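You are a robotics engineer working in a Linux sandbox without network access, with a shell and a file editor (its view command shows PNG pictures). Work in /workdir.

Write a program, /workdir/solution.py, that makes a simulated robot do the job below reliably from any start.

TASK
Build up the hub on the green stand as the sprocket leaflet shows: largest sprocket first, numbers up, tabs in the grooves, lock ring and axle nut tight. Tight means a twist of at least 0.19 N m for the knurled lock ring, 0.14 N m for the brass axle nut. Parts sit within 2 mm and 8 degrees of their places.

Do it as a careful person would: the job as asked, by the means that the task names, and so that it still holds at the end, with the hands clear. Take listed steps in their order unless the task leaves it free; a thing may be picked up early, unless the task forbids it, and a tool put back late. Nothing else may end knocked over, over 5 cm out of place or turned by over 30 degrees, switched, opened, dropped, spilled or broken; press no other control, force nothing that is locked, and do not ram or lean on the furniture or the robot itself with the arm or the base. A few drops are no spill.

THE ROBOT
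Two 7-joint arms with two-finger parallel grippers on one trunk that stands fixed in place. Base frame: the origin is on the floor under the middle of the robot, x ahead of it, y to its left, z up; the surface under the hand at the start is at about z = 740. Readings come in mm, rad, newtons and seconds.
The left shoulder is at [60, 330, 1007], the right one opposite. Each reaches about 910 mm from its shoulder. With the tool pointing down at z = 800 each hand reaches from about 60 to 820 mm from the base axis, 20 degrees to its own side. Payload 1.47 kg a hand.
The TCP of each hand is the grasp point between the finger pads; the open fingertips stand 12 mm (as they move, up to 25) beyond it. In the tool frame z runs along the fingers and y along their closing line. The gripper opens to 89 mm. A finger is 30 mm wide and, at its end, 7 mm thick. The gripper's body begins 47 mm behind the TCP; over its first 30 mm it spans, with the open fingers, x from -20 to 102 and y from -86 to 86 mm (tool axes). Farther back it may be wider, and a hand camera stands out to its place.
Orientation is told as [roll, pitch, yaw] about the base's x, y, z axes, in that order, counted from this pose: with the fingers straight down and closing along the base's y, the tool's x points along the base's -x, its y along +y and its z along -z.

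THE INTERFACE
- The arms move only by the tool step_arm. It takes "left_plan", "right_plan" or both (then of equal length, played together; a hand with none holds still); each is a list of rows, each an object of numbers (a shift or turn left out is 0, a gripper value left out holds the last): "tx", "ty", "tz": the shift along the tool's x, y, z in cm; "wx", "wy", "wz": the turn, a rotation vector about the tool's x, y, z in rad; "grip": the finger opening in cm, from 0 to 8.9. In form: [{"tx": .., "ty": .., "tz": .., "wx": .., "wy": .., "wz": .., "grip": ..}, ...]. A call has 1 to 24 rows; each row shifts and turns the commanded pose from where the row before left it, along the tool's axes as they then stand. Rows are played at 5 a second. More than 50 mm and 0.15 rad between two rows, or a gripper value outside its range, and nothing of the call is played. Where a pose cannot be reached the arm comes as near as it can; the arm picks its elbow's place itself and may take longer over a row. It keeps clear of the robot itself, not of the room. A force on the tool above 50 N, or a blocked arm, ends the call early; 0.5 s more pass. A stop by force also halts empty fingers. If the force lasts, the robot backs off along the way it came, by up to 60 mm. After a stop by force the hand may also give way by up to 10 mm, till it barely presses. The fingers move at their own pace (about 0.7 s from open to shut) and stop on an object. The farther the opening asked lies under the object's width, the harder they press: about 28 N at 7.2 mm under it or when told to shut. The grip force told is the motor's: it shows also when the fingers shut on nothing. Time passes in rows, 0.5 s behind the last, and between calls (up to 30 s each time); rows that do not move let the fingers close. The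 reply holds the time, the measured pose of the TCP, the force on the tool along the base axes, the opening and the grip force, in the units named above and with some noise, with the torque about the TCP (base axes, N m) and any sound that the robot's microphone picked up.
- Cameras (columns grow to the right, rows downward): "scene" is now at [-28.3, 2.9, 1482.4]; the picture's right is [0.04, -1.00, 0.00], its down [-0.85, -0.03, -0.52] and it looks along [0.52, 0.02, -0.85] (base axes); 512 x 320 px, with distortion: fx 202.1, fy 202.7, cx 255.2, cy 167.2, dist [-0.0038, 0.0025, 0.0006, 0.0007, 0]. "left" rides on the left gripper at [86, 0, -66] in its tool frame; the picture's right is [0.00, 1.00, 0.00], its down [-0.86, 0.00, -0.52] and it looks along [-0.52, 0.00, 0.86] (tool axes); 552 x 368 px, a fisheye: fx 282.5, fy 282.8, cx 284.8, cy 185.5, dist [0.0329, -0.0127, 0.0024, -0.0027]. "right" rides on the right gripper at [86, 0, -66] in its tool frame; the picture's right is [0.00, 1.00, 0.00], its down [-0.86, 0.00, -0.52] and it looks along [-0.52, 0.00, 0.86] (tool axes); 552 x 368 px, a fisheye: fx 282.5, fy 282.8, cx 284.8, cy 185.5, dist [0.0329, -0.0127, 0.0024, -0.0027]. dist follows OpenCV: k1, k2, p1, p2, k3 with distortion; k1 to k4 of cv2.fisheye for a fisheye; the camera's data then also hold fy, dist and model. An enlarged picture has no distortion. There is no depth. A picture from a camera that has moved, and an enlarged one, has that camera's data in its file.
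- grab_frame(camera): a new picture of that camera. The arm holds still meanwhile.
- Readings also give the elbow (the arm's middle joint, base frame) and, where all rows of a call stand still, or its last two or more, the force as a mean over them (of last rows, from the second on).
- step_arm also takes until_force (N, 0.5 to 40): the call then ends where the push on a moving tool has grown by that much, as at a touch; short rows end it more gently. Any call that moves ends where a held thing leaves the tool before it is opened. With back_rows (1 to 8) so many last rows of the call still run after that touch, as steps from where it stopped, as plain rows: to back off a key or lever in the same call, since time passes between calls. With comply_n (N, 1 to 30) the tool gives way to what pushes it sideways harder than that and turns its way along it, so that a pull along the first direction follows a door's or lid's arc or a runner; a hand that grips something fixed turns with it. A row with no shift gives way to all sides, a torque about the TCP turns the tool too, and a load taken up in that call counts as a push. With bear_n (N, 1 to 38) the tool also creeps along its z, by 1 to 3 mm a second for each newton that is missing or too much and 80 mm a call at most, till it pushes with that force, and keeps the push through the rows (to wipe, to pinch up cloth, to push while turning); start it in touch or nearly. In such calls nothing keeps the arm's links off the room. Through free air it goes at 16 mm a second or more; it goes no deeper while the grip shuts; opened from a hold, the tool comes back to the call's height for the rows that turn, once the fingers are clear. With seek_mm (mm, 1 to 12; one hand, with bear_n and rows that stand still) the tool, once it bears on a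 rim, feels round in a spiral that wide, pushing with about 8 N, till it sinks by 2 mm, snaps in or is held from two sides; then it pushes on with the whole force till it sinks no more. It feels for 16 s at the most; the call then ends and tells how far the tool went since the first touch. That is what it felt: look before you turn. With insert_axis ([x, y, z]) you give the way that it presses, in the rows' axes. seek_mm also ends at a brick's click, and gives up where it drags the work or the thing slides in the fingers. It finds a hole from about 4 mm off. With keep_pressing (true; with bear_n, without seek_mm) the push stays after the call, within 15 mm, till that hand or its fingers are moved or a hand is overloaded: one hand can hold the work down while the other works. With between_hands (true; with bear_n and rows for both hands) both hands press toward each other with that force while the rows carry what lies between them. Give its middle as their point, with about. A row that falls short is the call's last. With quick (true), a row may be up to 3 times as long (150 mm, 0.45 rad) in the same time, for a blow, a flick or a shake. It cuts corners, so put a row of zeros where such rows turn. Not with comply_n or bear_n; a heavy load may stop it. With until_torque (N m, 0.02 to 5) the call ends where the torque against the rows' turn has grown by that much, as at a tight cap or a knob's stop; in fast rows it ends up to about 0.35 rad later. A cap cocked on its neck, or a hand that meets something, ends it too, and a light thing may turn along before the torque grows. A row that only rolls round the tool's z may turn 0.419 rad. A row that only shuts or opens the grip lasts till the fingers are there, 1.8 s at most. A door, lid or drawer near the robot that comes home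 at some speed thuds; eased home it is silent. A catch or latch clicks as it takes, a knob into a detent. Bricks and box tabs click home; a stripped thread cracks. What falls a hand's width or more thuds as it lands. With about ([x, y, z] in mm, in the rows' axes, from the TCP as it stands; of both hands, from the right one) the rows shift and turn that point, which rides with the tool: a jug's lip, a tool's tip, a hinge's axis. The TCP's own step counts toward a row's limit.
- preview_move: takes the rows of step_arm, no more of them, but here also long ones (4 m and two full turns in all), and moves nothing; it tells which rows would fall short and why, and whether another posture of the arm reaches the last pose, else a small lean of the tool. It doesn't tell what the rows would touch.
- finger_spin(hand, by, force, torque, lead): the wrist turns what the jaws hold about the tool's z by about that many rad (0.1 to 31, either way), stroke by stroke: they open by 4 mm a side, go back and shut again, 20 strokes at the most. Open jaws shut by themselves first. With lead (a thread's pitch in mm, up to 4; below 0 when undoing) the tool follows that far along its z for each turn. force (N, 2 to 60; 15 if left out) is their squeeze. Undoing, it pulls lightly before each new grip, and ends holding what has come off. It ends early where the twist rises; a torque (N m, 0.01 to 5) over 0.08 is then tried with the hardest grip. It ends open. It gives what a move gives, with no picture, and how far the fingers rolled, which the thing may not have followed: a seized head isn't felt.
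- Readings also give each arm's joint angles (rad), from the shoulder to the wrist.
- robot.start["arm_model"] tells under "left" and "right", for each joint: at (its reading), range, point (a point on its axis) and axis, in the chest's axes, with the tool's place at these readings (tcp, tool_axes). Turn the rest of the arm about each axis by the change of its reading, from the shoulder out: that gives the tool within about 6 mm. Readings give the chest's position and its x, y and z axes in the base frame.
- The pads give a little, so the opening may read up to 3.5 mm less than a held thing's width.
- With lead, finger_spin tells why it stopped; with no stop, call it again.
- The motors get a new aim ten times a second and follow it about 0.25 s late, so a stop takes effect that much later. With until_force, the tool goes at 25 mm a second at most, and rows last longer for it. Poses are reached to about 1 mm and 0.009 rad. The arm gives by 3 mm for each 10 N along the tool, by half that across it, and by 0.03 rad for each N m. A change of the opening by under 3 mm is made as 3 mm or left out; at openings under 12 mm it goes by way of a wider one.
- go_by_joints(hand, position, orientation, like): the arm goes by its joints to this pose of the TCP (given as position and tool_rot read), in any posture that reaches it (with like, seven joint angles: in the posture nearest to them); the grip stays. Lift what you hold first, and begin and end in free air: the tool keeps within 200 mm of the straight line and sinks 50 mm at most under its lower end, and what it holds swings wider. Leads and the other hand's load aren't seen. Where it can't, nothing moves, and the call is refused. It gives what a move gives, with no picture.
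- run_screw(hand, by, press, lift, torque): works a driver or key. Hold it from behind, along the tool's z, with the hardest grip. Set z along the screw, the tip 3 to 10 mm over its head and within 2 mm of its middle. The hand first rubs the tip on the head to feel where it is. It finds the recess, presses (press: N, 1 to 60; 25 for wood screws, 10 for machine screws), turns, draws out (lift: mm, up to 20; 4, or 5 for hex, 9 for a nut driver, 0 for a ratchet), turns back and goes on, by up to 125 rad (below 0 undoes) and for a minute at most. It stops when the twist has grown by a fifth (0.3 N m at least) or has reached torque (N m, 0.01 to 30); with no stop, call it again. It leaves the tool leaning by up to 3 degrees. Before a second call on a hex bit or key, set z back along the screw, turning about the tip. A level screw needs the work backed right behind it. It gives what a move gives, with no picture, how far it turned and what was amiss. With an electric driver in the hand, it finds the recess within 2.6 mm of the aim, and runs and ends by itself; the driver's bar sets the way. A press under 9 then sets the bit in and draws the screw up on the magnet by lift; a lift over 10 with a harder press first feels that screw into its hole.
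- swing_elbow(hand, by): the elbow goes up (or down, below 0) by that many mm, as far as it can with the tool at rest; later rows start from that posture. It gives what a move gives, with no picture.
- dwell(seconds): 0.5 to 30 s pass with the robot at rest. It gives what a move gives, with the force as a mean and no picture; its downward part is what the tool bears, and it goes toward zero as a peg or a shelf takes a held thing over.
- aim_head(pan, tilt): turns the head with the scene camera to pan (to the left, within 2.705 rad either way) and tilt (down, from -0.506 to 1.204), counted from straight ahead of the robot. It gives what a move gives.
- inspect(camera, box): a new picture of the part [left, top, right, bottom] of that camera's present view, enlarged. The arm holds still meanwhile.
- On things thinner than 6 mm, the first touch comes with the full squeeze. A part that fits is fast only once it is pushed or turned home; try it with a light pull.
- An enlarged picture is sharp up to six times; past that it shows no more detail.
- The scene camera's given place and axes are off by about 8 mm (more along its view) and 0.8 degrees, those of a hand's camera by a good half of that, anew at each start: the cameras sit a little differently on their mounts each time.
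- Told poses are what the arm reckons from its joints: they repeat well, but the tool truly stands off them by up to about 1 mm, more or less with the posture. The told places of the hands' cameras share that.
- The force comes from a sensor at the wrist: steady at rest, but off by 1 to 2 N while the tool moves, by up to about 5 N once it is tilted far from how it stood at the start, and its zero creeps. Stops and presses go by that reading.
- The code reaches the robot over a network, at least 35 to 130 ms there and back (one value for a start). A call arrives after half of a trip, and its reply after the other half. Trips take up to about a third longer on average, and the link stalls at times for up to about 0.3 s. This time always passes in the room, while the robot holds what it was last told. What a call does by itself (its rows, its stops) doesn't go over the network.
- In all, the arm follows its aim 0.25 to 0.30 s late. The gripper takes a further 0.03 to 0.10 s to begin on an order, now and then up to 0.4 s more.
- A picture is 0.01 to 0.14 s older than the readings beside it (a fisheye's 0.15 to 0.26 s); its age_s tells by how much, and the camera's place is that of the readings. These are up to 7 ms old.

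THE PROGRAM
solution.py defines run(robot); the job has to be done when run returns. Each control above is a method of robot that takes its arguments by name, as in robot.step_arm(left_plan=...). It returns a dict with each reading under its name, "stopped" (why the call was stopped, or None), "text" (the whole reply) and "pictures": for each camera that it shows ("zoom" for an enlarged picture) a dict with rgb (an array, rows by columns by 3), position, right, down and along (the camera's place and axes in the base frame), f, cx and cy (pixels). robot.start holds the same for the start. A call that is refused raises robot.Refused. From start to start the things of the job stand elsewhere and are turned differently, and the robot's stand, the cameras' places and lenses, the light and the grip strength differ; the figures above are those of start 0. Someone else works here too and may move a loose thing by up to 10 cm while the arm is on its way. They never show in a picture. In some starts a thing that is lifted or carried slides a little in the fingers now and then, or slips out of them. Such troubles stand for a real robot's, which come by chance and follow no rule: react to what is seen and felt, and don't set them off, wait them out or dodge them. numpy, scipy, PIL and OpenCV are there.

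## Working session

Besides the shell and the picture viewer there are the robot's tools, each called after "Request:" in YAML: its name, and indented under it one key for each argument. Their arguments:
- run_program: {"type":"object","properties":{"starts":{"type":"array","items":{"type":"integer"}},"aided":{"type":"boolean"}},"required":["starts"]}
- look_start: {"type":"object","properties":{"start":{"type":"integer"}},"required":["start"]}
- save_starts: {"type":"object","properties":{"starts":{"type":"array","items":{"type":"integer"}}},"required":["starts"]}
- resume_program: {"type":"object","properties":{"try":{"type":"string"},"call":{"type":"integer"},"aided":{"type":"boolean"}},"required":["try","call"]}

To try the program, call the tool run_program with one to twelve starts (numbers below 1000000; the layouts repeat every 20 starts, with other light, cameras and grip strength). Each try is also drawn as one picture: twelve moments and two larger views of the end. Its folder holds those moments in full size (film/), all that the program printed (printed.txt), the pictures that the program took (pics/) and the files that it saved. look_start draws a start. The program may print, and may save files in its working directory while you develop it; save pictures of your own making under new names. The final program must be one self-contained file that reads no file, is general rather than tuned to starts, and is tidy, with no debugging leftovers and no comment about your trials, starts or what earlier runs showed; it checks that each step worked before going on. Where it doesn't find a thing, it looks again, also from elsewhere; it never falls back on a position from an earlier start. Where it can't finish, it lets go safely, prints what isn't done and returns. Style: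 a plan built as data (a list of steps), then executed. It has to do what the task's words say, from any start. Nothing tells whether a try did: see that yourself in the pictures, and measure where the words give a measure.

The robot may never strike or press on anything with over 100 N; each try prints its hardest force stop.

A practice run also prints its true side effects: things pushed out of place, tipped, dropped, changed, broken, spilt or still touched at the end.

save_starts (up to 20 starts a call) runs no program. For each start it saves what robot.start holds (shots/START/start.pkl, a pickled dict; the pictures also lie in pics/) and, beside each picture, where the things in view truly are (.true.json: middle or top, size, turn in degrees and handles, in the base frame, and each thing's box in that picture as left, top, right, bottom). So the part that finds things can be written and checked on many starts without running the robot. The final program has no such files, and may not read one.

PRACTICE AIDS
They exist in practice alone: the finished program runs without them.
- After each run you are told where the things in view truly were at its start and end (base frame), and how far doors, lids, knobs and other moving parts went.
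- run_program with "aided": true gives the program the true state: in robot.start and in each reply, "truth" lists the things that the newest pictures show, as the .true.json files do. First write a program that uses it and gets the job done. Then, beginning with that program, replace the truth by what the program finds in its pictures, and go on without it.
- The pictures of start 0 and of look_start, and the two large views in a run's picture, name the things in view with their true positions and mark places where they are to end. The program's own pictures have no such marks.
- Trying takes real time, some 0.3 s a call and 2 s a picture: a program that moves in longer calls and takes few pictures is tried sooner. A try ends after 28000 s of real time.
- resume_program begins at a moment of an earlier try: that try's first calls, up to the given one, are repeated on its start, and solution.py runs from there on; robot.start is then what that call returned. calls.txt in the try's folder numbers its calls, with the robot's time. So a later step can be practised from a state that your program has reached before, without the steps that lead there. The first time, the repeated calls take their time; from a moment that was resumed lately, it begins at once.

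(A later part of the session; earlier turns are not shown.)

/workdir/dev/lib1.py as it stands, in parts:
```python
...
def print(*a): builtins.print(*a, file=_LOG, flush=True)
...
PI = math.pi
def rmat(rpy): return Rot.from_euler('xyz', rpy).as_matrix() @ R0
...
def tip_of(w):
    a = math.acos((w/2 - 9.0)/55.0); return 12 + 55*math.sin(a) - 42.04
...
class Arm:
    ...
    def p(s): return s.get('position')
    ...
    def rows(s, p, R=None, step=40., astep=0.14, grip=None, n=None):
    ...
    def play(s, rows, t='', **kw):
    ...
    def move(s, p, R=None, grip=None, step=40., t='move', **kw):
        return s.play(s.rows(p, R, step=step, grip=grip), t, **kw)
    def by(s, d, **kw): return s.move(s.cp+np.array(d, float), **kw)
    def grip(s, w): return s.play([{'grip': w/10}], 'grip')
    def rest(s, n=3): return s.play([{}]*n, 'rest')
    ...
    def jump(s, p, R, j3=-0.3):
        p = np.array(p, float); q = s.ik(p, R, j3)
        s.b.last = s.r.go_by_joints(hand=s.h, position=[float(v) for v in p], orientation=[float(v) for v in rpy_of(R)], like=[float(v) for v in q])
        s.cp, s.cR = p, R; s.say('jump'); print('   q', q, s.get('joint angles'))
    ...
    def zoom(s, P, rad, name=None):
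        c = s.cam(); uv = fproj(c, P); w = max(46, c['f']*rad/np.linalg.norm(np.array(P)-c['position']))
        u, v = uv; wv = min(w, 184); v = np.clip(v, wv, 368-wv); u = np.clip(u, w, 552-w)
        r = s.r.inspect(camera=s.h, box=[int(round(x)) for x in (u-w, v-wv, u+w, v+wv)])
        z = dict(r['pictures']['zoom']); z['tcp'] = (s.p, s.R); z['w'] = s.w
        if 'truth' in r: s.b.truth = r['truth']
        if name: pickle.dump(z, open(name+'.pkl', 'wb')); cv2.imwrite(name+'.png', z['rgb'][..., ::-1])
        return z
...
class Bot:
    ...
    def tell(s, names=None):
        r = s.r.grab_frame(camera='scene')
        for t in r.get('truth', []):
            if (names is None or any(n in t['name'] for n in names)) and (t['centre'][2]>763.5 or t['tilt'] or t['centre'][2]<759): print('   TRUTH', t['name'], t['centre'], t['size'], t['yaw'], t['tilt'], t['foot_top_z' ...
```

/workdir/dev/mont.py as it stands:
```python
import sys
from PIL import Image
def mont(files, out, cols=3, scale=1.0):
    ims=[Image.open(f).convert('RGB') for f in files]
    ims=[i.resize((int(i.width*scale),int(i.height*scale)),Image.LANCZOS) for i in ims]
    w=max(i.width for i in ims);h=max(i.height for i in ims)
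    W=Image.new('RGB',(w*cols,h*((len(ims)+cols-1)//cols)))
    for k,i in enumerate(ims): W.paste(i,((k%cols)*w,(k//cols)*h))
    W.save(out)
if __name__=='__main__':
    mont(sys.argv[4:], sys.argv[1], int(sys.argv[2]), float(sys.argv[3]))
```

```bash
cd /workdir; D=$(ls -d runs/* | tail -1); grep -E "^  |grip left|side" $D/log.txt | cut -c1-200;  python3 dev/mont.py /tmp/a.png 2 1 $D/held.png $D/held2.png
```

```text
   q [ 0.153 -0.659 -0.3    2.438 -0.187  1.345 -1.616] [ 0.155 -0.661 -0.302  2.44  -0.187  1.344 -1.613]
   q [ 1.054  0.19  -0.3    1.779  0.06   1.181 -0.835] [ 1.035  0.19  -0.278  1.777  0.056  1.183 -0.827]
grip left t=6.0 cmd[435. -40. 980.] p[435.  -40.3 979.8] rot[ 0.    -0.002  1.573] F[-0.1 -0.2  0.4] T[ 0.02 -0.01  0.  ] w=60.0 gf=0.1  
  H [435.3 -40. ]
grip left t=11.7 cmd[435.  -40.  889.3] p[435.3 -39.5 889.2] rot[ 0.    -0.002  1.573] F[ 0.  -0.1  0.2] T[0.01 0.   0.  ] w=60.0 gf=0.1  
  H [435.3 -40. ]
grip left t=17.6 cmd[435.3 -40.  889.3] p[434.7 -40.  888.4] rot[ 0.002 -0.003 -3.142] F[-0.1  0.2  0.3] T[-0.03 -0.01  0.  ] w=60.5 gf=0.1  
  H [435.1 -40. ]
grip left t=23.7 cmd[435.3 -40.  889.3] p[435.1 -39.7 889.2] rot[-0.004 -0.002  1.575] F[-0.1 -0.1  0.2] T[ 0.02 -0.02  0.  ] w=60.0 gf=0.1  
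grip left t=25.6 cmd[435.1  -40.   914.95] p[434.7 -40.3 915.3] rot[-0.004  0.     1.575] F[-0.2 -0.2  0. ] T[ 0.03 -0.03 -0.01] w=20.0 gf=0.1  
  thread top 885.5490916605299
grip left t=29.3 cmd[435.1 -40.  914.5] p[434.9 -40.  915.1] rot[0.003 0.    1.574] F[ 0.  -0.2 -0.2] T[0.04 0.   0.  ] w=32.0 gf=0.1  
  spline top 874.8872732120566
grip left t=35.3 cmd[435.1 -40.  960. ] p[434.3 -39.9 960.3] rot[0.003 0.002 1.574] F[-0.2 -0.2  0. ] T[ 0.03 -0.03  0.  ] w=47.2 gf=0.1  
grip left t=40.9 cmd[308.    41.   780.69] p[307.3  40.8 780.9] rot[0.003 0.    1.574] F[-0.5  0.   0.6] T[-0.02 -0.06  0.  ] w=41.6 gf=27.6  
   TRUTH spacer ring [307.0, 42.0, 770.0] [41.0, 42.0, 3.0] -90.0 0 [768.0, 771.0]
   TRUTH spacer ring [435.0, -39.0, 880.0] [41.0, 42.0, 3.0] -90.0 0 [879.0, 882.0]
side left t=49.7 cmd[438.5  -40.   900.69] p[437.9 -40.  900.9] rot[ 0.    -0.002  1.572] F[-1.7 -0.6  0.3] T[ 0.01 -0.04  0.  ] w=41.6 gf=28.5  
   dF [-1.8 -0.6  0.1]
side left t=52.2 cmd[431.7  -40.   900.69] p[432.1 -40.2 901.1] rot[-0.003 -0.002  1.574] F[ 2.1 -1.   0. ] T[ 0.02 -0.1   0.01] w=41.6 gf=27.6  
   dF [ 2.2 -1.1 -0.4]
side left t=54.9 cmd[435.   -36.6  900.69] p[434.5 -37.8 901. ] rot[-0.002  0.     1.573] F[ 0.9 -2.5 -0.5] T[-0.04 -0.01 -0.01] w=41.6 gf=27.9  
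   dF [ 1.1 -2.6 -0.5]
side left t=57.4 cmd[435.   -43.4  900.69] p[434.9 -43.5 900.8] rot[ 0.    -0.002  1.573] F[-0.3 -0.2  0.2] T[ 0.04 -0.03  0.  ] w=41.6 gf=28.1  
   dF [ 0.  -0.1 -0.1]
  centre [435.   -40.65 900.69] span 5.7999999999999545 5.700000000000003
side left t=60.2 cmd[438.4  -40.65 900.69] p[438.3 -40.5 900.8] rot[ 0.    -0.002  1.573] F[-0.1  0.   0.2] T[-0.02  0.01 -0.01] w=41.6 gf=27.7  
   dF [ 0.1  0.2 -0.1]
side left t=62.7 cmd[431.6  -40.65 900.69] p[431.8 -40.4 901. ] rot[-0.002 -0.002  1.573] F[ 0.9 -0.3  0.3] T[-0.01 -0.07  0.  ] w=41.6 gf=28.0  
   dF [ 1.  -0.3  0.4]
side left t=65.4 cmd[435.05 -37.25 900.69] p[434.4 -38.2 901.1] rot[-0.002 -0.002  1.573] F[-0.2 -0.1  0. ] T[ 0.01 -0.02  0.  ] w=41.6 gf=27.9  
   dF [ 0.  -0.4 -0.1]
side left t=68.0 cmd[435.05 -44.05 900.69] p[434.9 -44.  901. ] rot[ 0.    -0.002  1.573] F[-0.2  0.2  0.1] T[-0.02 -0.02 -0.01] w=41.6 gf=28.1  
   dF [ 0.   0.1 -0.1]
  centre [435.05 -41.1  900.69] span 6.5 5.799999999999997
   TRUTH spacer ring [435.0, -40.0, 881.0] [41.0, 42.0, 3.0] -90.0 0 [879.0, 882.0]
  off [0, 0] dz -8.590228921902053 xy [-0.25  0.1 ] dF [ 0.  -0.2  0.3]
   TRUTH spacer ring [435.0, -40.0, 880.0] [41.0, 42.0, 3.0] -90.0 0 [879.0, 882.0]
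  off [0, 0.5] dz -8.49022892190203 xy [-0.55  0.  ] dF [ 0.1 -0.1  0.1]
   TRUTH spacer ring [435.0, -40.0, 880.0] [41.0, 42.0, 3.0] -90.0 0 [878.0, 882.0]
  off [0, -0.5] dz -8.590228921902053 xy [-0.25 -0.8 ] dF [ 0.2 -0.1  0.3]
   TRUTH spacer ring [435.0, -40.0, 880.0] [41.0, 42.0, 3.0] -90.0 0 [879.0, 882.0]
  off [0, 1] dz -6.190228921902076 xy [-0.15  0.3 ] dF [ 0.4 -1.  -0.4]
   TRUTH spacer ring [435.0, -39.0, 881.0] [41.0, 42.0, 3.0] -90.0 0 [879.0, 883.0]
  off [0, -1] dz -6.190228921902076 xy [-0.25 -0.6 ] dF [-0.1  0.2  0. ]
   TRUTH spacer ring [435.0, -42.0, 880.0] [41.0, 42.0, 3.0] -90.0 0 [879.0, 882.0]
  off [0, 1.5] dz -4.390228921902121 xy [-0.25  0.7 ] dF [-0.2 -0.1  0.5]
   TRUTH spacer ring [435.0, -38.0, 880.0] [41.0, 42.0, 3.0] -90.0 0 [878.0, 882.0]
  off [0.5, 0] dz -8.590228921902053 xy [0.15 0.  ] dF [ 0.1  0.2 -0.1]
   TRUTH spacer ring [435.0, -40.0, 881.0] [41.0, 42.0, 3.0] -90.0 0 [879.0, 883.0]
  off [-0.5, 0] dz -8.590228921902053 xy [-0.45 -0.3 ] dF [0.2 0.  0.2]
   TRUTH spacer ring [435.0, -40.0, 880.0] [41.0, 42.0, 3.0] -90.0 0 [878.0, 882.0]
  off [1, 0] dz -4.890228921902121 xy [ 0.25 -0.1 ] dF [-0.1  0.   0. ]
   TRUTH spacer ring [435.0, -40.0, 880.0] [41.0, 42.0, 3.0] -90.0 0 [879.0, 882.0]
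  off [-1, 0] dz -5.090228921902053 xy [-0.55 -0.3 ] dF [ 1.4 -0.4 -0.4]
   TRUTH spacer ring [434.0, -40.0, 880.0] [41.0, 42.0, 3.0] -90.0 0 [879.0, 882.0]
  off [1.5, 0] dz -3.9902289219020304 xy [ 1.35 -0.4 ] dF [-0.5  0.   0.3]
   TRUTH spacer ring [436.0, -41.0, 881.0] [41.0, 42.0, 3.0] -90.0 0 [879.0, 882.0]
```

View /tmp/a.png

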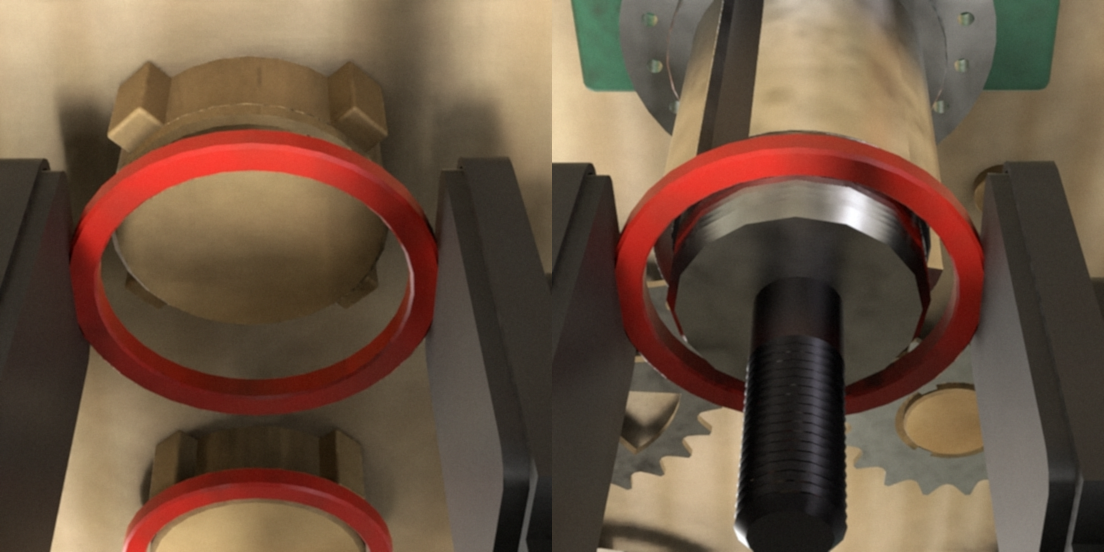

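```bash
cd /workdir; sed -n 40,64p runs/014_start0/calls.txt | cut -c1-150; cat > dev/e12.py <<'EOF'
def run(robot):
    b = Bot(robot); L, R = b.L, b.Rt
    L.cp=np.array([435.05,-41.1,900.69]); L.cR=rmat((0,0,PI/2)); P=np.array([434.9,-41.2,900.69])
    for off in ([0,1],[0,-1],[1,0],[-1,0],[0,1.5],[0,-1.5],[1.5,0],[-1.5,0],[0,2],[0,-2],[2,0],[-2,0],[0,-2.5],[2.5,0]):
        L.play(L.rows(P+[*off,-2.5])+[{}]*1,'at %s'%off); F0=L.F
        print('  off',off)
        for k in range(5):
            L.by([0,0,-1.2],step=0.6); print('     d',L.p-P,'dF',L.F-F0, (b.last['stopped'] or '')[:50])
        b.tell(['spacer']); L.move(P+[*off,0])
EOF
cat dev/lib1.py dev/e12.py > solution.py
```

```text
40 57.4 s step_arm
41 58.6 s step_arm
42 60.2 s step_arm
43 61.4 s step_arm
44 62.7 s step_arm
45 63.9 s step_arm
46 65.4 s step_arm
47 66.6 s step_arm
48 68.0 s step_arm
49 69.1 s step_arm
50 69.2 s grab_frame
51 70.3 s step_arm
52 73.9 s step_arm
53 74.7 s step_arm
54 74.7 s grab_frame
55 75.9 s step_arm
56 79.5 s step_arm
57 80.2 s step_arm
58 80.3 s grab_frame
59 81.4 s step_arm
60 85.0 s step_arm
61 85.9 s step_arm
62 86.0 s grab_frame
63 87.1 s step_arm
64 90.2 s step_arm
```

Request:
resume_program:
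  try: "runs/014_start0"
  call: 49
  aided: true

```text
start 0: the program ran to its end; ended at 162 s after 112 calls; force stops 0; side effects: cs spacer is still touched; picture: runs/015_start0/film.png
truly, at the start (base frame, mm): spoke guard middle [518.0, 270.0, 762.0], turned -90.0 degrees; twenty-eight-tooth sprocket middle [522.0, 120.0, 762.0], turned -90.0 degrees; spacer ring middle [302.0, 181.0, 760.0], turned -90.0 degrees; twenty-four-tooth sprocket middle [525.0, -340.0, 762.0], turned -90.0 degrees; spacer ring middle [308.0, 111.0, 760.0], turned -90.0 degrees; twenty-one-tooth sprocket middle [360.0, 265.0, 762.0], turned -90.0 degrees; spacer ring middle [308.0, 41.0, 760.0], turned -90.0 degrees; nineteen-tooth sprocket middle [535.0, -210.0, 762.0], turned -90.0 degrees; spacer ring middle [308.0, -123.0, 760.0], turned -90.0 degrees; seventeen-tooth sprocket middle [395.0, 139.0, 762.0], turned -90.0 degrees; spacer ring middle [315.0, -191.0, 760.0], turned -90.0 degrees; fifteen-tooth sprocket middle [435.0, -191.0, 762.0], turned -90.0 degrees; spacer ring middle [318.0, -259.0, 760.0], turned -90.0 degrees; thirteen-tooth sprocket middle [312.0, -41.0, 762.0], turned -90.0 degrees; spacer ring middle [330.0, -327.0, 760.0], turned -90.0 degrees; twelve-tooth sprocket middle [418.0, -286.0, 762.0], turned -90.0 degrees
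truly, at the end (base frame, mm): spoke guard middle [518.0, 270.0, 762.0], turned -90.0 degrees; twenty-eight-tooth sprocket middle [522.0, 120.0, 762.0], turned -90.0 degrees; spacer ring middle [302.0, 181.0, 760.0], turned -90.0 degrees; twenty-four-tooth sprocket middle [525.0, -340.0, 762.0], turned -90.0 degrees; spacer ring middle [308.0, 111.0, 760.0], turned -90.0 degrees; twenty-one-tooth sprocket middle [360.0, 265.0, 762.0], turned -90.0 degrees; spacer ring middle [437.0, -40.0, 881.0], turned -90.0 degrees; nineteen-tooth sprocket middle [535.0, -210.0, 762.0], turned -90.0 degrees; spacer ring middle [308.0, -123.0, 760.0], turned -90.0 degrees; seventeen-tooth sprocket middle [395.0, 139.0, 762.0], turned -90.0 degrees; spacer ring middle [315.0, -191.0, 760.0], turned -90.0 degrees; fifteen-tooth sprocket middle [435.0, -191.0, 762.0], turned -90.0 degrees; spacer ring middle [318.0, -259.0, 760.0], turned -90.0 degrees; thirteen-tooth sprocket middle [312.0, -41.0, 762.0], turned -90.0 degrees; spacer ring middle [330.0, -327.0, 760.0], turned -90.0 degrees; twelve-tooth sprocket middle [418.0, -286.0, 762.0], turned -90.0 degrees
```

```bash
cd /workdir; D=$(ls -d runs/* | tail -1); grep -E "^  " $D/log.txt | cut -c1-200
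```

```text
  off [0, 1]
     d [-0.3   1.7  -3.09] dF [-0.2  0.1  0.2] 
     d [-0.1   0.9  -3.99] dF [ 0.1 -0.6  1.2] 
     d [ 0.2   0.1  -5.79] dF [ 0.6 -2.   0.4] 
     d [ 0.3   0.1  -6.29] dF [ 0.9 -2.7  0.8] 
     d [-0.1   0.2  -7.99] dF [ 0.8 -2.9  0.8] 
   TRUTH spacer ring [435.0, -40.0, 872.0] [41.0, 42.0, 3.0] -90.0 0 [871.0, 874.0]
  off [0, -1]
     d [-0.4  -0.7  -3.29] dF [ 0.  -0.1  0.3] 
     d [-0.3  -0.8  -4.49] dF [ 0.5 -0.2  0.2] 
     d [-0.4  -0.4  -6.09] dF [0.3 0.  0.5] 
     d [-0.2  -0.3  -7.09] dF [ 0.3 -0.1  0.6] 
     d [-0.1  -0.5  -8.39] dF [ 0.3 -0.3  0.6] 
   TRUTH spacer ring [435.0, -41.0, 872.0] [41.0, 42.0, 3.0] -90.0 0 [870.0, 874.0]
  off [1, 0]
     d [ 0.7  -0.1  -3.09] dF [-0.3  0.2  0.2] 
     d [ 0.8  -0.2  -4.29] dF [-0.3  0.4  0.3] 
     d [ 0.3   0.1  -5.99] dF [-0.6 -1.2 -0.3] 
     d [ 0.2   0.3  -6.99] dF [-0.5 -0.5  0.2] 
     d [ 0.2   0.2  -8.49] dF [-0.5  0.   0.1] 
   TRUTH spacer ring [435.0, -40.0, 872.0] [41.0, 42.0, 3.0] -90.0 0 [870.0, 874.0]
  off [-1, 0]
     d [-1.5   0.2  -3.09] dF [ 0.  -0.2 -0.1] 
     d [-0.9   0.   -4.39] dF [ 0.3 -0.5  0.9] 
     d [-0.9   0.   -4.59] dF [ 2.4 -0.7  1.8] 
     d [-0.6  -0.3  -5.09] dF [2.1 0.  2.9] 
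     d [-0.4  -0.2  -7.59] dF [ 2.8 -0.6  0.8] 
   TRUTH spacer ring [435.0, -40.0, 873.0] [41.0, 42.0, 3.0] -90.0 1 [871.0, 874.0]
  off [0, 1.5]
     d [ 0.2   1.7  -3.29] dF [ 0.6 -0.2  1.4] 
     d [ 0.    1.8  -3.39] dF [-0.7  0.8  4.1] 
     d [ 0.2   1.6  -3.39] dF [-0.9  1.2  5.6] 
     d [-0.4   0.3  -5.09] dF [ 1.2 -2.   3.1] 
     d [-0.3   0.3  -6.99] dF [ 1.5 -3.6  1.3] 
   TRUTH spacer ring [435.0, -40.0, 873.0] [41.0, 42.0, 3.0] -90.0 1 [871.0, 875.0]
  off [0, -1.5]
     d [-0.8  -1.5  -3.09] dF [ 0.2  0.  -0.1] 
     d [-0.2  -0.8  -4.49] dF [0.3 0.9 1.3] 
     d [-0.2  -0.6  -5.29] dF [1.  1.1 0.4] 
     d [-0.1  -0.4  -7.39] dF [0.  2.9 0.7] 
     d [ 0.2  -0.7  -8.09] dF [0.3 3.  1.1] 
   TRUTH spacer ring [435.0, -41.0, 872.0] [41.0, 42.0, 3.0] -90.0 0 [871.0, 874.0]
  off [1.5, 0]
     d [ 1.2   0.5  -3.49] dF [-0.1  0.1  0. ] 
     d [ 0.6  -0.1  -4.39] dF [-1.1 -0.5  1. ] 
     d [ 0.5  -0.1  -5.39] dF [-0.9 -0.5  0.1] 
     d [ 0.6  -0.4  -6.99] dF [-2.8 -0.3  1. ] 
     d [ 0.7  -0.1  -8.09] dF [-2.7  0.   1. ] 
   TRUTH spacer ring [435.0, -40.0, 872.0] [41.0, 42.0, 3.0] -90.0 0 [871.0, 874.0]
  off [-1.5, 0]
     d [-1.9   0.3  -3.29] dF [-0.1  0.   0.1] 
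     d [-1.7   0.1  -3.29] dF [ 0.  -0.3  2. ] 
     d [-1.7   0.   -3.39] dF [-1.5  1.1  5.6] 
     d [-0.4  -0.1  -6.69] dF [ 2.1 -0.8  0.8] 
     d [-0.5   0.2  -7.39] dF [ 2.9 -0.8  1. ] 
   TRUTH spacer ring [435.0, -40.0, 873.0] [41.0, 42.0, 3.0] -90.0 1 [871.0, 874.0]
  off [0, 2]
     d [ 0.    2.6  -2.99] dF [-0.1  0.   0.2] 
     d [ 0.2   2.4  -3.09] dF [-0.8  1.   3.7] 
     d [ 0.2   2.4  -3.09] dF [0.2 1.3 4.8] 
     d [ 0.4   2.1  -3.09] dF [-1.7  1.8  6.8] 
     d [ 0.3   1.9  -3.39] dF [-1.1  2.3  8.1] 
   TRUTH spacer ring [435.0, -38.0, 877.0] [41.0, 42.0, 3.0] -90.0 1 [875.0, 879.0]
  off [0, -2]
     d [-0.4  -1.3  -3.69] dF [0.1 0.  0.3] 
     d [-0.1  -1.1  -4.19] dF [0.3 0.9 1.3] 
     d [ 0.3  -1.1  -4.39] dF [-0.8  3.5  4.2] 
     d [ 0.3  -0.9  -4.59] dF [0.3 3.1 4. ] 
     d [-0.1  -0.7  -8.39] dF [1.1 2.5 1.2] 
   TRUTH spacer ring [435.0, -41.0, 872.0] [41.0, 42.0, 3.0] -90.0 1 [870.0, 874.0]
  off [2, 0]
     d [ 1.4   0.3  -3.19] dF [ 0.1 -0.4  0.1] 
     d [ 0.9   0.1  -3.99] dF [-0.2 -0.7  0.9] 
     d [ 0.9  -0.1  -4.19] dF [-3.3  1.3  4.7] 
     d [ 0.8  -0.2  -4.49] dF [-4.1  1.4  6. ] 
     d [ 0.5  -0.2  -8.39] dF [-2.4 -0.3  0.4] 
   TRUTH spacer ring [435.0, -40.0, 872.0] [41.0, 42.0, 3.0] -90.0 0 [870.0, 873.0]
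  off [-2, 0]
     d [-2.4   0.   -3.29] dF [-0.1  0.   0.2] 
     d [-2.3  -0.1  -3.39] dF [ 0.2 -0.2  2.3] 
     d [-2.1  -0.3  -3.39] dF [-1.3  1.2  5.7] 
     d [-2.   -0.3  -3.49] dF [-1.5  0.2  7. ] 
     d [-2.   -0.4  -3.49] dF [-2.3  1.   8.7] 
   TRUTH spacer ring [433.0, -41.0, 877.0] [41.0, 42.0, 3.0] -90.0 1 [875.0, 879.0]
  off [0, -2.5]
     d [-0.7  -2.   -3.29] dF [0.  0.  0.2] 
     d [-0.5  -2.2  -3.29] dF [ 0.  -0.3  2.3] 
     d [-0.4  -2.3  -3.79] dF [-1.2  0.8  5.2] 
     d [-0.2  -2.2  -4.19] dF [-1.4  0.8  5.6] 
     d [ 0.   -2.3  -5.39] dF [-1.4  1.3  6.2] 
   TRUTH spacer ring [435.0, -42.0, 876.0] [41.0, 42.0, 3.0] -90.0 5 [872.0, 879.0]
  off [2.5, 0]
     d [ 2.1   0.1  -2.69] dF [-0.1  0.1  1.8] 
     d [ 2.1   0.1  -2.79] dF [-0.9  0.9  4.1] 
     d [ 2.2   0.   -2.79] dF [-1.5  1.3  5.7] 
     d [ 2.3  -0.1  -2.79] dF [-1.9  2.   7.4] 
     d [ 2.4  -0.3  -2.89] dF [-2.4  2.5  8.6] 
   TRUTH spacer ring [437.0, -41.0, 878.0] [41.0, 42.0, 3.0] -90.0 5 [875.0, 881.0]
```

```bash
cd /workdir; python3 - <<'EOF'
import json,glob
for t in json.load(open(glob.glob('shots/0/**/*scene*.true.json',recursive=True)[0]))[:3]: print(t)
EOF
cat > dev/e13.py <<'EOF'
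def pinch(A, H, z, yaws):
    for yaw in yaws:
        Rm=rmat((0,0,np.radians(yaw)))
        A.move([*H,z+tip_of(35)],Rm,step=10); A.play([{'grip':3.8},{'grip':3.3},{},{}],'pinch')
        y=Rm[:2,1]; H = H + y*(A.p[:2]@y-H@y); print('  H',H)
        A.grip(60)
    return H
def rt(N): return (12.7/math.sin(PI/N)+4.4)/2
def grasp(kind, sg):
    "returns R, part-top-centre in tool frame, width, open"
    if kind in ('guard',28,24):
        yaw = {'guard':150,28:120,24:120}[kind]*sg; w = 56 if kind=='guard' else 47.6
        Rm = rmat((0,PI/4,np.radians(yaw)))
        return Rm, np.array([-15,0,tip_of(w)])+Rm.T@[0,0,7.0], w, w+6
    if kind=='sp': return rmat((0,0,sg*PI/2)), np.array([0,0,tip_of(41.5)-4.2]), 41.5, 47
    if kind==21:
        # a tooth points to -y; tool x along -y for yaw 90
        return rmat((0,0,PI/2)), np.array([-24.0,0,tip_of(83.4)-4.0]), 83.4, 89
    if kind==12: w=2*rt(12)*math.cos(PI/12)+.5; return rmat((0,0,sg*np.radians(105))), np.array([0,0,tip_of(w)-4.0]), w, w+6
    a=rt(kind); c=a*math.cos(PI/kind)+math.sin(PI/kind); w=a+c
    k=min(range(2*kind), key=lambda k: abs((180+k*180/kind-sg*100+180)%360-180)); yaw=180+k*180/kind
    Rm=rmat((0,0,np.radians(yaw)))
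    s=1 if k%2==0 else -1   # tooth on tool +y
    return Rm, np.array([0,-s*(a-c)/2,tip_of(w)-4.0]), w, min(w+6,89)
PARTS=[('guard',(518,270)),(28,(522,120)),('sp',(302,181)),(24,(525,-340)),('sp',(308,111)),(21,(360,265)),('sp',(308,41)),(19,(535,-210)),('sp',(308,-123)),(17,(395,139)),('sp',(315,-191)),(15,(435,-191)),('sp',(318,-259)),(13,(312,-41)),('sp',(330,-327)),(12,(418,-286))]
def place(b, i, H):
    kind,C=PARTS[i]; A,sg=(b.L,1) if C[1]>0 else (b.Rt,-1); th=3 if kind=='sp' else 2
    print('=====',i,kind)
    seat=836.5+sum(3 if k=='sp' else 2 for k,_ in PARTS[:i+1])
    C=np.array([*C,762. if kind=='sp' else 763.]); Rm,g,w,wo=grasp(kind,sg); o=Rm@g
    A.move([*(C-o)[:2],A.cp[2]],Rm,grip=wo); A.move(C-o+[0,0,25]); A.rest(2); A.zoom(C,max(w*.6,30) if kind not in('guard',28,24) else 65,f'p{i}_pre')
    A.move(C-o+[0,0,8]); A.move(C-o,step=2,until_force=3,t='down')
    A.play([{'grip':(w-8)/10},{},{}],'close'); A.by([0,0,8],step=2); A.by([0,0,20]); A.rest(1); A.zoom(C+[0,0,28],max(w*.6,30) if kind not in('guard',28,24) else 65,f'p{i}_up'); b.tell()
    A.move([*A.cp[:2],930-o[2]]); A.move(np.r_[H[sg],930]-o,step=25); A.rest(2); A.zoom(np.r_[H[sg],925],max(w*.6,30) if kind not in('guard',28,24) else 65,f'p{i}_hov')
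    P=np.r_[H[sg],0]-o
    A.move(P+[0,0,888+th],step=15); A.rest(2); A.zoom(np.r_[H[sg],888],30,f'p{i}_thr')
    A.move(P+[0,0,871+th],step=1.5,until_force=7,t='enter'); print('   bottom at',(A.p+o)[2]-th, 'xy',(A.p-P)[:2])
    if not b.last['stopped']:
        A.move(P+[0,0,seat-1],step=3,until_force=5,t='slide'); print('   top at',(A.p+o)[2],'seat',seat, 'xy',(A.p-P)[:2])
    b.tell(); A.play([{'grip':wo/10},{}],'open'); A.move([*A.cp[:2],940-o[2]],step=15); A.rest(1); A.zoom(np.r_[H[sg],seat],65,f'p{i}_done'); b.tell()
    nxt=PARTS[i+1][1] if i+1<len(PARTS) else (0,-1)
    if (nxt[1]>0)!=(sg>0): A.move([400,sg*330,A.cp[2]],rmat((0,0,sg*PI/2)))
def run(robot):
    b = Bot(robot); L, R = b.L, b.Rt; H={}
    for A,sg in ((R,-1),(L,1)): A.jump([400, 330*sg, 980], rmat((0,0,sg*PI/2)))
    for A,sg in ((R,-1),(L,1)):
        A.move([435,-40,980],grip=60)
        H[sg]=pinch(A,np.array([435.,-40]),865,(90*sg,180*sg,90*sg)); A.move([435,-40,970])
        if sg<0: A.move([400,-330,980])
    for i in range(6): place(b,i,H)
EOF
cat dev/lib1.py dev/e13.py > solution.py
```

```text
Traceback (most recent call last):
  File "<stdin>", line 2, in <module>
KeyError: slice(None, 3, None)
```

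Request:
run_program:
  starts: [0]
  aided: true

```text
start 0: the program ran to its end; ended at 225 s after 187 calls; force stops 0; side effects: none; picture: runs/016_start0/film.png
truly, at the start (base frame, mm): spoke guard middle [518.0, 270.0, 762.0], turned -90.0 degrees; twenty-eight-tooth sprocket middle [522.0, 120.0, 762.0], turned -90.0 degrees; spacer ring middle [302.0, 181.0, 760.0], turned -90.0 degrees; twenty-four-tooth sprocket middle [525.0, -340.0, 762.0], turned -90.0 degrees; spacer ring middle [308.0, 111.0, 760.0], turned -90.0 degrees; twenty-one-tooth sprocket middle [360.0, 265.0, 762.0], turned -90.0 degrees; spacer ring middle [308.0, 41.0, 760.0], turned -90.0 degrees; nineteen-tooth sprocket middle [535.0, -210.0, 762.0], turned -90.0 degrees; spacer ring middle [308.0, -123.0, 760.0], turned -90.0 degrees; seventeen-tooth sprocket middle [395.0, 139.0, 762.0], turned -90.0 degrees; spacer ring middle [315.0, -191.0, 760.0], turned -90.0 degrees; fifteen-tooth sprocket middle [435.0, -191.0, 762.0], turned -90.0 degrees; spacer ring middle [318.0, -259.0, 760.0], turned -90.0 degrees; thirteen-tooth sprocket middle [312.0, -41.0, 762.0], turned -90.0 degrees; spacer ring middle [330.0, -327.0, 760.0], turned -90.0 degrees; twelve-tooth sprocket middle [418.0, -286.0, 762.0], turned -90.0 degrees
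truly, at the end (base frame, mm): spoke guard middle [435.0, -40.0, 838.0], turned -89.0 degrees; twenty-eight-tooth sprocket middle [435.0, -40.0, 840.0], turned -89.0 degrees; spacer ring middle [435.0, -40.0, 842.0], turned -90.0 degrees; twenty-four-tooth sprocket middle [435.0, -40.0, 845.0], turned -89.0 degrees; spacer ring middle [435.0, -40.0, 847.0], turned -92.0 degrees; twenty-one-tooth sprocket middle [435.0, -40.0, 850.0], turned -90.0 degrees; spacer ring middle [308.0, 41.0, 760.0], turned -90.0 degrees; nineteen-tooth sprocket middle [535.0, -210.0, 762.0], turned -90.0 degrees; spacer ring middle [308.0, -123.0, 760.0], turned -90.0 degrees; seventeen-tooth sprocket middle [395.0, 139.0, 762.0], turned -90.0 degrees; spacer ring middle [315.0, -191.0, 760.0], turned -90.0 degrees; fifteen-tooth sprocket middle [435.0, -191.0, 762.0], turned -90.0 degrees; spacer ring middle [318.0, -259.0, 760.0], turned -90.0 degrees; thirteen-tooth sprocket middle [312.0, -41.0, 762.0], turned -90.0 degrees; spacer ring middle [330.0, -327.0, 760.0], turned -90.0 degrees; twelve-tooth sprocket middle [418.0, -286.0, 762.0], turned -90.0 degrees
```

```bash
cd /workdir; D=$(ls -d runs/* | tail -1); grep -E "^  |====|down|close|enter|slide" $D/log.txt | cut -c1-200
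```

```text
   q [ 0.343 -0.475 -0.3    2.434 -0.147  1.168 -1.438] [ 0.333 -0.475 -0.293  2.436 -0.143  1.166 -1.436]
   q [ 0.344 -0.475 -0.3    2.434 -0.147  1.168 -1.437] [ 0.337 -0.475 -0.297  2.435 -0.145  1.166 -1.436]
  H [435.1 -40. ]
  H [435.1 -39.7]
  H [435.1 -39.7]
  H [435.4 -40. ]
  H [435.4 -40. ]
  H [435.3 -40. ]
===== 0 guard
down left t=59.5 cmd[513.97 272.32 781.86] p[513.6 272.1 781.5] rot[0.004 0.787 2.618] F[0.3 0.3 0.7] T[ 0.01  0.11 -0.05] w=63.2 gf=0.1  
close left t=61.4 cmd[513.97 272.32 781.86] p[513.6 272.1 781.6] rot[0.004 0.787 2.618] F[0.2 0.6 0.7] T[-0.02  0.09 -0.06] w=56.0 gf=27.3  
   TRUTH spoke guard [518.0, 270.0, 790.0] [124.0, 124.0, 2.0] -90.0 0 [789.0, 791.0]
enter left t=75.2 cmd[431.27 -37.68 891.86] p[430.7 -37.2 892.1] rot[-0.003  0.787  2.618] F[0.6 0.1 0.7] T[ 0.03  0.12 -0.04] w=56.0 gf=27.5  
   bottom at 871.2383108072564 xy [-0.574  0.476]
slide left t=78.5 cmd[431.27 -37.68 856.36] p[431.1 -37.3 858.2] rot[0.002 0.791 2.622] F[0.2 0.3 1.3] T[ 0.    0.1  -0.06] w=56.0 gf=27.5 stopped in row 12 (left hand): the force on the tool changed 
   top at 839.3383108072564 seat 838.5 xy [-0.174  0.376]
   TRUTH spoke guard [435.0, -40.0, 838.0] [124.0, 124.0, 2.0] -90.0 0 [837.0, 839.0]
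   TRUTH spoke guard [435.0, -40.0, 838.0] [124.0, 124.0, 2.0] -90.0 0 [837.0, 839.0]
===== 1 28
down left t=88.8 cmd[519.2  124.86 782.82] p[518.5 125.6 783.1] rot[0.001 0.783 2.094] F[0.3 0.3 0.6] T[ 0.03  0.07 -0.04] w=53.6 gf=0.1  
close left t=90.2 cmd[519.2  124.86 782.82] p[518.7 125.9 783.2] rot[0.    0.783 2.094] F[0.2 0.2 0.8] T[ 0.06  0.08 -0.04] w=46.4 gf=25.0  
   TRUTH spoke guard [435.0, -40.0, 838.0] [124.0, 124.0, 2.0] -90.0 0 [837.0, 839.0]
   TRUTH twenty-eight-tooth sprocket [520.0, 120.0, 790.0] [118.0, 118.0, 2.0] -91.0 0 [789.0, 791.0]
enter left t=103.0 cmd[432.5  -35.14 892.82] p[432.5 -33.9 893.7] rot[-0.002  0.785  2.095] F[2.7 0.3 0.1] T[ 0.06 -0.01  0.  ] w=46.4 gf=24.3  
   bottom at 871.878511364691 xy [0.004 1.243]
slide left t=105.9 cmd[432.5  -35.14 859.32] p[432.2 -34.2 866.1] rot[0.    0.784 2.094] F[1.2 0.9 0.8] T[-0.01  0.01 -0.03] w=46.4 gf=24.4 stopped in row 12 (left hand): the force on the tool changed
   top at 846.278511364691 seat 840.5 xy [-0.296  0.943]
   TRUTH spoke guard [435.0, -40.0, 838.0] [124.0, 124.0, 2.0] -90.0 0 [837.0, 839.0]
   TRUTH twenty-eight-tooth sprocket [435.0, -40.0, 845.0] [118.0, 118.0, 2.0] -91.0 0 [844.0, 846.0]
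   TRUTH spoke guard [435.0, -40.0, 838.0] [124.0, 124.0, 2.0] -89.0 0 [837.0, 839.0]
   TRUTH twenty-eight-tooth sprocket [435.0, -40.0, 840.0] [118.0, 118.0, 2.0] -89.0 0 [839.0, 841.0]
===== 2 sp
down left t=116.8 cmd[302.   181.   781.49] p[300.8 181.8 782.2] rot[-0.002 -0.002  1.571] F[-0.4  0.   0.2] T[ 0.01 -0.05  0.  ] w=46.7 gf=0.0  
close left t=118.2 cmd[302.   181.   781.49] p[301.1 181.7 782.4] rot[-0.002 -0.002  1.571] F[-0.5  0.1  0.3] T[-0.02 -0.1  -0.01] w=41.6 gf=27.3  
   TRUTH spoke guard [435.0, -40.0, 838.0] [124.0, 124.0, 2.0] -89.0 0 [837.0, 839.0]
   TRUTH twenty-eight-tooth sprocket [435.0, -40.0, 840.0] [118.0, 118.0, 2.0] -89.0 0 [839.0, 841.0]
   TRUTH spacer ring [300.0, 181.0, 788.0] [41.0, 42.0, 3.0] -90.0 0 [786.0, 790.0]
enter left t=131.6 cmd[435.3  -40.   893.49] p[434.6 -39.9 893.9] rot[-0.001 -0.002  1.569] F[ 1.2 -0.7  0.7] T[-0.02 -0.01 -0.01] w=41.6 gf=27.5  
   bottom at 871.409771078098 xy [-0.7  0.1]
slide left t=134.7 cmd[435.3  -40.   861.99] p[434.6 -40.1 865.1] rot[-0.001 -0.002  1.569] F[0.  0.  0.8] T[-0.02  0.    0.  ] w=41.6 gf=27.7 stopped in row 11 (left hand): the force on the tool chan
   top at 845.609771078098 seat 843.5 xy [-0.7 -0.1]
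   TRUTH spoke guard [435.0, -40.0, 838.0] [124.0, 124.0, 2.0] -89.0 0 [837.0, 839.0]
   TRUTH twenty-eight-tooth sprocket [435.0, -40.0, 840.0] [118.0, 118.0, 2.0] -89.0 0 [839.0, 841.0]
   TRUTH spacer ring [435.0, -40.0, 843.0] [41.0, 42.0, 3.0] -90.0 1 [841.0, 845.0]
   TRUTH spoke guard [435.0, -40.0, 838.0] [124.0, 124.0, 2.0] -89.0 0 [837.0, 839.0]
   TRUTH twenty-eight-tooth sprocket [435.0, -40.0, 840.0] [118.0, 118.0, 2.0] -89.0 0 [839.0, 841.0]
   TRUTH spacer ring [435.0, -40.0, 842.0] [41.0, 42.0, 3.0] -90.0 0 [841.0, 844.0]
===== 3 24
down right t=149.8 cmd[ 522.2  -344.86  782.82] p[ 522.2 -344.6  782.8] rot[ 0.001  0.787 -2.094] F[-0.5  0.4 -0.4] T[-0.02 -0.06 -0.02] w=53.1 gf=0.0  
close right t=151.2 cmd[ 522.2  -344.86  782.82] p[ 522.3 -344.8  783. ] rot[ 0.002  0.789 -2.093] F[-0.2  0.6 -0.7] T[ 0.   -0.08 -0.03] w=46.4 gf=21.7  
   TRUTH spoke guard [435.0, -40.0, 838.0] [124.0, 124.0, 2.0] -89.0 0 [837.0, 839.0]
   TRUTH twenty-eight-tooth sprocket [435.0, -40.0, 840.0] [118.0, 118.0, 2.0] -89.0 0 [839.0, 841.0]
   TRUTH spacer ring [435.0, -40.0, 842.0] [41.0, 42.0, 3.0] -90.0 0 [841.0, 844.0]
   TRUTH twenty-four-tooth sprocket [525.0, -340.0, 790.0] [102.0, 102.0, 2.0] -90.0 0 [789.0, 791.0]
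enter right t=165.6 cmd[432.3  -44.56 892.82] p[432.7 -44.7 897.4] rot[ 0.002  0.789 -2.093] F[-0.4  0.4 -0.1] T[-0.06 -0.02 -0.02] w=46.4 gf=21.6 stopped in row 12 (right hand): the force on the tool
   bottom at 875.5785113646909 xy [ 0.404 -0.143]
   TRUTH spoke guard [435.0, -40.0, 838.0] [124.0, 124.0, 2.0] -89.0 0 [837.0, 839.0]
   TRUTH twenty-eight-tooth sprocket [435.0, -40.0, 840.0] [118.0, 118.0, 2.0] -89.0 0 [839.0, 841.0]
   TRUTH spacer ring [435.0, -40.0, 842.0] [41.0, 42.0, 3.0] -90.0 0 [841.0, 844.0]
   TRUTH twenty-four-tooth sprocket [436.0, -40.0, 877.0] [102.0, 102.0, 2.0] -90.0 0 [875.0, 878.0]
   TRUTH spoke guard [435.0, -40.0, 838.0] [124.0, 124.0, 2.0] -89.0 0 [837.0, 839.0]
   TRUTH twenty-eight-tooth sprocket [435.0, -40.0, 840.0] [118.0, 118.0, 2.0] -89.0 0 [839.0, 841.0]
   TRUTH spacer ring [435.0, -40.0, 842.0] [41.0, 42.0, 3.0] -90.0 0 [841.0, 844.0]
   TRUTH twenty-four-tooth sprocket [435.0, -40.0, 873.0] [102.0, 102.0, 2.0] -87.0 14 [859.0, 886.0]
===== 4 sp
down left t=178.7 cmd[308.   111.   781.49] p[307.4 112.1 781.3] rot[-0.002 -0.002  1.571] F[0. 0. 0.] T[ 0.   -0.01 -0.01] w=46.4 gf=0.1  
close left t=180.0 cmd[308.   111.   781.49] p[307.4 112.1 781.5] rot[-0.002 -0.002  1.569] F[-0.1 -0.1 -0.1] T[ 0.01 -0.02 -0.01] w=41.6 gf=27.6  
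   TRUTH spoke guard [435.0, -40.0, 838.0] [124.0, 124.0, 2.0] -89.0 0 [837.0, 839.0]
   TRUTH twenty-eight-tooth sprocket [435.0, -40.0, 840.0] [118.0, 118.0, 2.0] -89.0 0 [839.0, 841.0]
   TRUTH spacer ring [435.0, -40.0, 842.0] [41.0, 42.0, 3.0] -90.0 0 [841.0, 844.0]
   TRUTH twenty-four-tooth sprocket [435.0, -40.0, 873.0] [102.0, 102.0, 2.0] -87.0 14 [859.0, 886.0]
   TRUTH spacer ring [307.0, 112.0, 788.0] [41.0, 42.0, 3.0] -90.0 0 [787.0, 790.0]
enter left t=192.6 cmd[435.3  -40.   893.49] p[434.7 -39.3 902.9] rot[ 0.    -0.002  1.569] F[-0.2  0.2  1.1] T[ 0.   -0.03  0.  ] w=41.6 gf=27.5 stopped in row 9 (left hand): the force on the tool ch
   bottom at 880.409771078098 xy [-0.6  0.7]
   TRUTH spoke guard [435.0, -40.0, 838.0] [124.0, 124.0, 2.0] -89.0 0 [837.0, 839.0]
   TRUTH twenty-eight-tooth sprocket [435.0, -40.0, 840.0] [118.0, 118.0, 2.0] -89.0 0 [839.0, 841.0]
   TRUTH spacer ring [435.0, -40.0, 842.0] [41.0, 42.0, 3.0] -90.0 0 [841.0, 844.0]
   TRUTH twenty-four-tooth sprocket [436.0, -40.0, 875.0] [102.0, 102.0, 2.0] -89.0 6 [868.0, 882.0]
   TRUTH spacer ring [435.0, -40.0, 882.0] [41.0, 42.0, 3.0] -90.0 0 [880.0, 883.0]
   TRUTH spoke guard [435.0, -40.0, 838.0] [124.0, 124.0, 2.0] -89.0 0 [837.0, 839.0]
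   TRUTH twenty-eight-tooth sprocket [435.0, -40.0, 840.0] [118.0, 118.0, 2.0] -89.0 0 [839.0, 841.0]
   TRUTH spacer ring [435.0, -40.0, 842.0] [41.0, 42.0, 3.0] -90.0 0 [841.0, 844.0]
   TRUTH twenty-four-tooth sprocket [435.0, -40.0, 873.0] [102.0, 102.0, 2.0] -89.0 14 [859.0, 887.0]
   TRUTH spacer ring [437.0, -41.0, 875.0] [41.0, 42.0, 3.0] -90.0 14 [868.0, 882.0]
===== 5 21
down left t=203.7 cmd[360.   241.   773.18] p[359.3 241.  772.8] rot[ 0.    -0.005  1.569] F[-0.1  0.2  0. ] T[-0.03 -0.03  0.  ] w=88.3 gf=0.2  
close left t=205.1 cmd[360.   241.   773.18] p[359.4 241.  773.2] rot[-0.002 -0.005  1.569] F[-0.3  0.3  1.2] T[-0.01 -0.09  0.  ] w=84.8 gf=23.0  
   TRUTH spoke guard [435.0, -40.0, 838.0] [124.0, 124.0, 2.0] -89.0 0 [837.0, 839.0]
   TRUTH twenty-eight-tooth sprocket [435.0, -40.0, 840.0] [118.0, 118.0, 2.0] -89.0 0 [839.0, 841.0]
   TRUTH spacer ring [435.0, -40.0, 842.0] [41.0, 42.0, 3.0] -90.0 0 [841.0, 844.0]
   TRUTH twenty-four-tooth sprocket [435.0, -40.0, 873.0] [102.0, 102.0, 2.0] -89.0 14 [859.0, 887.0]
   TRUTH spacer ring [437.0, -41.0, 875.0] [41.0, 42.0, 3.0] -90.0 14 [868.0, 882.0]
   TRUTH twenty-one-tooth sprocket [359.0, 266.0, 790.0] [90.0, 90.0, 2.0] -90.0 1 [788.0, 792.0]
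enter left t=218.8 cmd[435.3  -64.   883.18] p[434.7 -64.1 883.4] rot[-0.003  0.002  1.569] F[-0.3  0.1 -0.6] T[-0.04 -0.04  0.  ] w=84.8 gf=23.2  
   bottom at 871.2165899098678 xy [-0.6 -0.1]
slide left t=221.0 cmd[435.3  -64.   859.68] p[434.5 -64.8 860.9] rot[-0.005  0.     1.569] F[0.1 0.5 1.4] T[ 0.01 -0.06 -0.02] w=84.8 gf=23.4  
   top at 850.7165899098678 seat 850.5 xy [-0.8 -0.8]
   TRUTH spoke guard [435.0, -40.0, 838.0] [124.0, 124.0, 2.0] -89.0 0 [837.0, 839.0]
   TRUTH twenty-eight-tooth sprocket [435.0, -40.0, 840.0] [118.0, 118.0, 2.0] -89.0 0 [839.0, 841.0]
   TRUTH spacer ring [435.0, -40.0, 842.0] [41.0, 42.0, 3.0] -90.0 0 [841.0, 844.0]
   TRUTH twenty-four-tooth sprocket [435.0, -40.0, 845.0] [102.0, 102.0, 2.0] -89.0 0 [844.0, 846.0]
   TRUTH spacer ring [435.0, -40.0, 847.0] [41.0, 42.0, 3.0] -91.0 1 [846.0, 849.0]
   TRUTH twenty-one-tooth sprocket [435.0, -40.0, 850.0] [90.0, 90.0, 2.0] -90.0 1 [848.0, 852.0]
   TRUTH spoke guard [435.0, -40.0, 838.0] [124.0, 124.0, 2.0] -89.0 0 [837.0, 839.0]
   TRUTH twenty-eight-tooth sprocket [435.0, -40.0, 840.0] [118.0, 118.0, 2.0] -89.0 0 [839.0, 841.0]
   TRUTH spacer ring [435.0, -40.0, 842.0] [41.0, 42.0, 3.0] -90.0 0 [841.0, 844.0]
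   TRUTH twenty-four-tooth sprocket [435.0, -40.0, 845.0] [102.0, 102.0, 2.0] -89.0 0 [844.0, 846.0]
   TRUTH spacer ring [435.0, -40.0, 847.0] [41.0, 42.0, 3.0] -92.0 0 [846.0, 849.0]
   TRUTH twenty-one-tooth sprocket [435.0, -40.0, 850.0] [90.0, 90.0, 2.0] -90.0 0 [849.0, 851.0]
```

```bash
cd /workdir; grep -nE "^(11[5-9]|12[0-9]|13[0-5]) " runs/016_start0/calls.txt; grep -E "right t=1[56]" runs/016_start0/log.txt | cut -c1-130; python3 dev/mont.py /tmp/a.png 4 0.7 runs/016_start0/p3_{pre,up,hov,thr}.png runs/016_start0/p5_{pre,up,hov,thr}.png runs/016_start0/p{3,5,0,2}_done.png
```

```text
115:115 152.6 s step_arm
116:116 153.3 s step_arm
117:117 154.1 s step_arm
118:118 154.2 s inspect
119:119 154.2 s grab_frame
120:120 155.8 s step_arm
121:121 159.1 s step_arm
122:122 160.0 s step_arm
123:123 160.2 s inspect
124:124 161.4 s step_arm
125:125 162.4 s step_arm
126:126 162.4 s inspect
127:127 165.6 s step_arm
128:128 165.6 s grab_frame
129:129 166.8 s step_arm
130:130 168.4 s step_arm
131:131 169.2 s step_arm
132:132 169.2 s inspect
133:133 169.3 s grab_frame
134:134 171.6 s step_arm
135:135 174.1 s step_arm
close right t=151.2 cmd[ 522.2  -344.86  782.82] p[ 522.3 -344.8  783. ] rot[ 0.002  0.789 -2.093] F[-0.2  0.6 -0.7] T[ 0.   -0.08
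move right t=152.6 cmd[ 522.2  -344.86  790.82] p[ 522.2 -344.6  791.2] rot[ 0.002  0.789 -2.093] F[-0.5  0.5 -1. ] T[-0.03 -0.07 
move right t=153.3 cmd[ 522.2  -344.86  810.82] p[ 522.  -343.9  811. ] rot[ 0.002  0.787 -2.093] F[-0.5  0.7 -0.8] T[-0.06 -0.05 
rest right t=154.1 cmd[ 522.2  -344.86  810.82] p[ 522.2 -344.1  810.8] rot[ 0.002  0.787 -2.093] F[-0.4  0.7 -0.8] T[-0.06 -0.05 
move right t=155.8 cmd[ 522.2  -344.86  949.82] p[ 522.1 -344.8  949.4] rot[ 0.002  0.787 -2.093] F[-0.2  0.3 -1.2] T[ 0.02 -0.04 
move right t=159.1 cmd[432.3  -44.56 949.82] p[432.7 -44.8 950.5] rot[ 0.002  0.789 -2.093] F[-0.6  0.5 -0.9] T[-0.03 -0.07 -0.04]
rest right t=160.0 cmd[432.3  -44.56 949.82] p[432.7 -44.6 950.4] rot[ 0.002  0.787 -2.095] F[-0.5  0.4 -0.9] T[-0.03 -0.05 -0.02]
move right t=161.4 cmd[432.3  -44.56 909.82] p[433.4 -44.9 911. ] rot[ 0.002  0.789 -2.094] F[-0.2  0.8 -1.1] T[-0.05 -0.04 -0.02]
rest right t=162.4 cmd[432.3  -44.56 909.82] p[433.  -45.1 910.9] rot[ 0.002  0.789 -2.094] F[-0.3  0.6 -1.1] T[-0.04 -0.05 -0.02]
enter right t=165.6 cmd[432.3  -44.56 892.82] p[432.7 -44.7 897.4] rot[ 0.002  0.789 -2.093] F[-0.4  0.4 -0.1] T[-0.06 -0.02 -0.02
open right t=166.8 cmd[432.3  -44.56 897.4 ] p[432.7 -44.7 897.3] rot[ 0.001  0.787 -2.093] F[-0.2  0.6 -0.3] T[-0.04 -0.04 -0.02]
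move right t=168.4 cmd[432.3  -44.56 959.82] p[432.  -45.  959.2] rot[ 0.001  0.787 -2.093] F[-0.7  0.2 -0.7] T[ 0.04 -0.1  -0.04]
rest right t=169.2 cmd[432.3  -44.56 959.82] p[432.3 -44.9 959.4] rot[ 0.002  0.789 -2.095] F[-0.6  0.3 -0.7] T[ 0.04 -0.1  -0.03]
```

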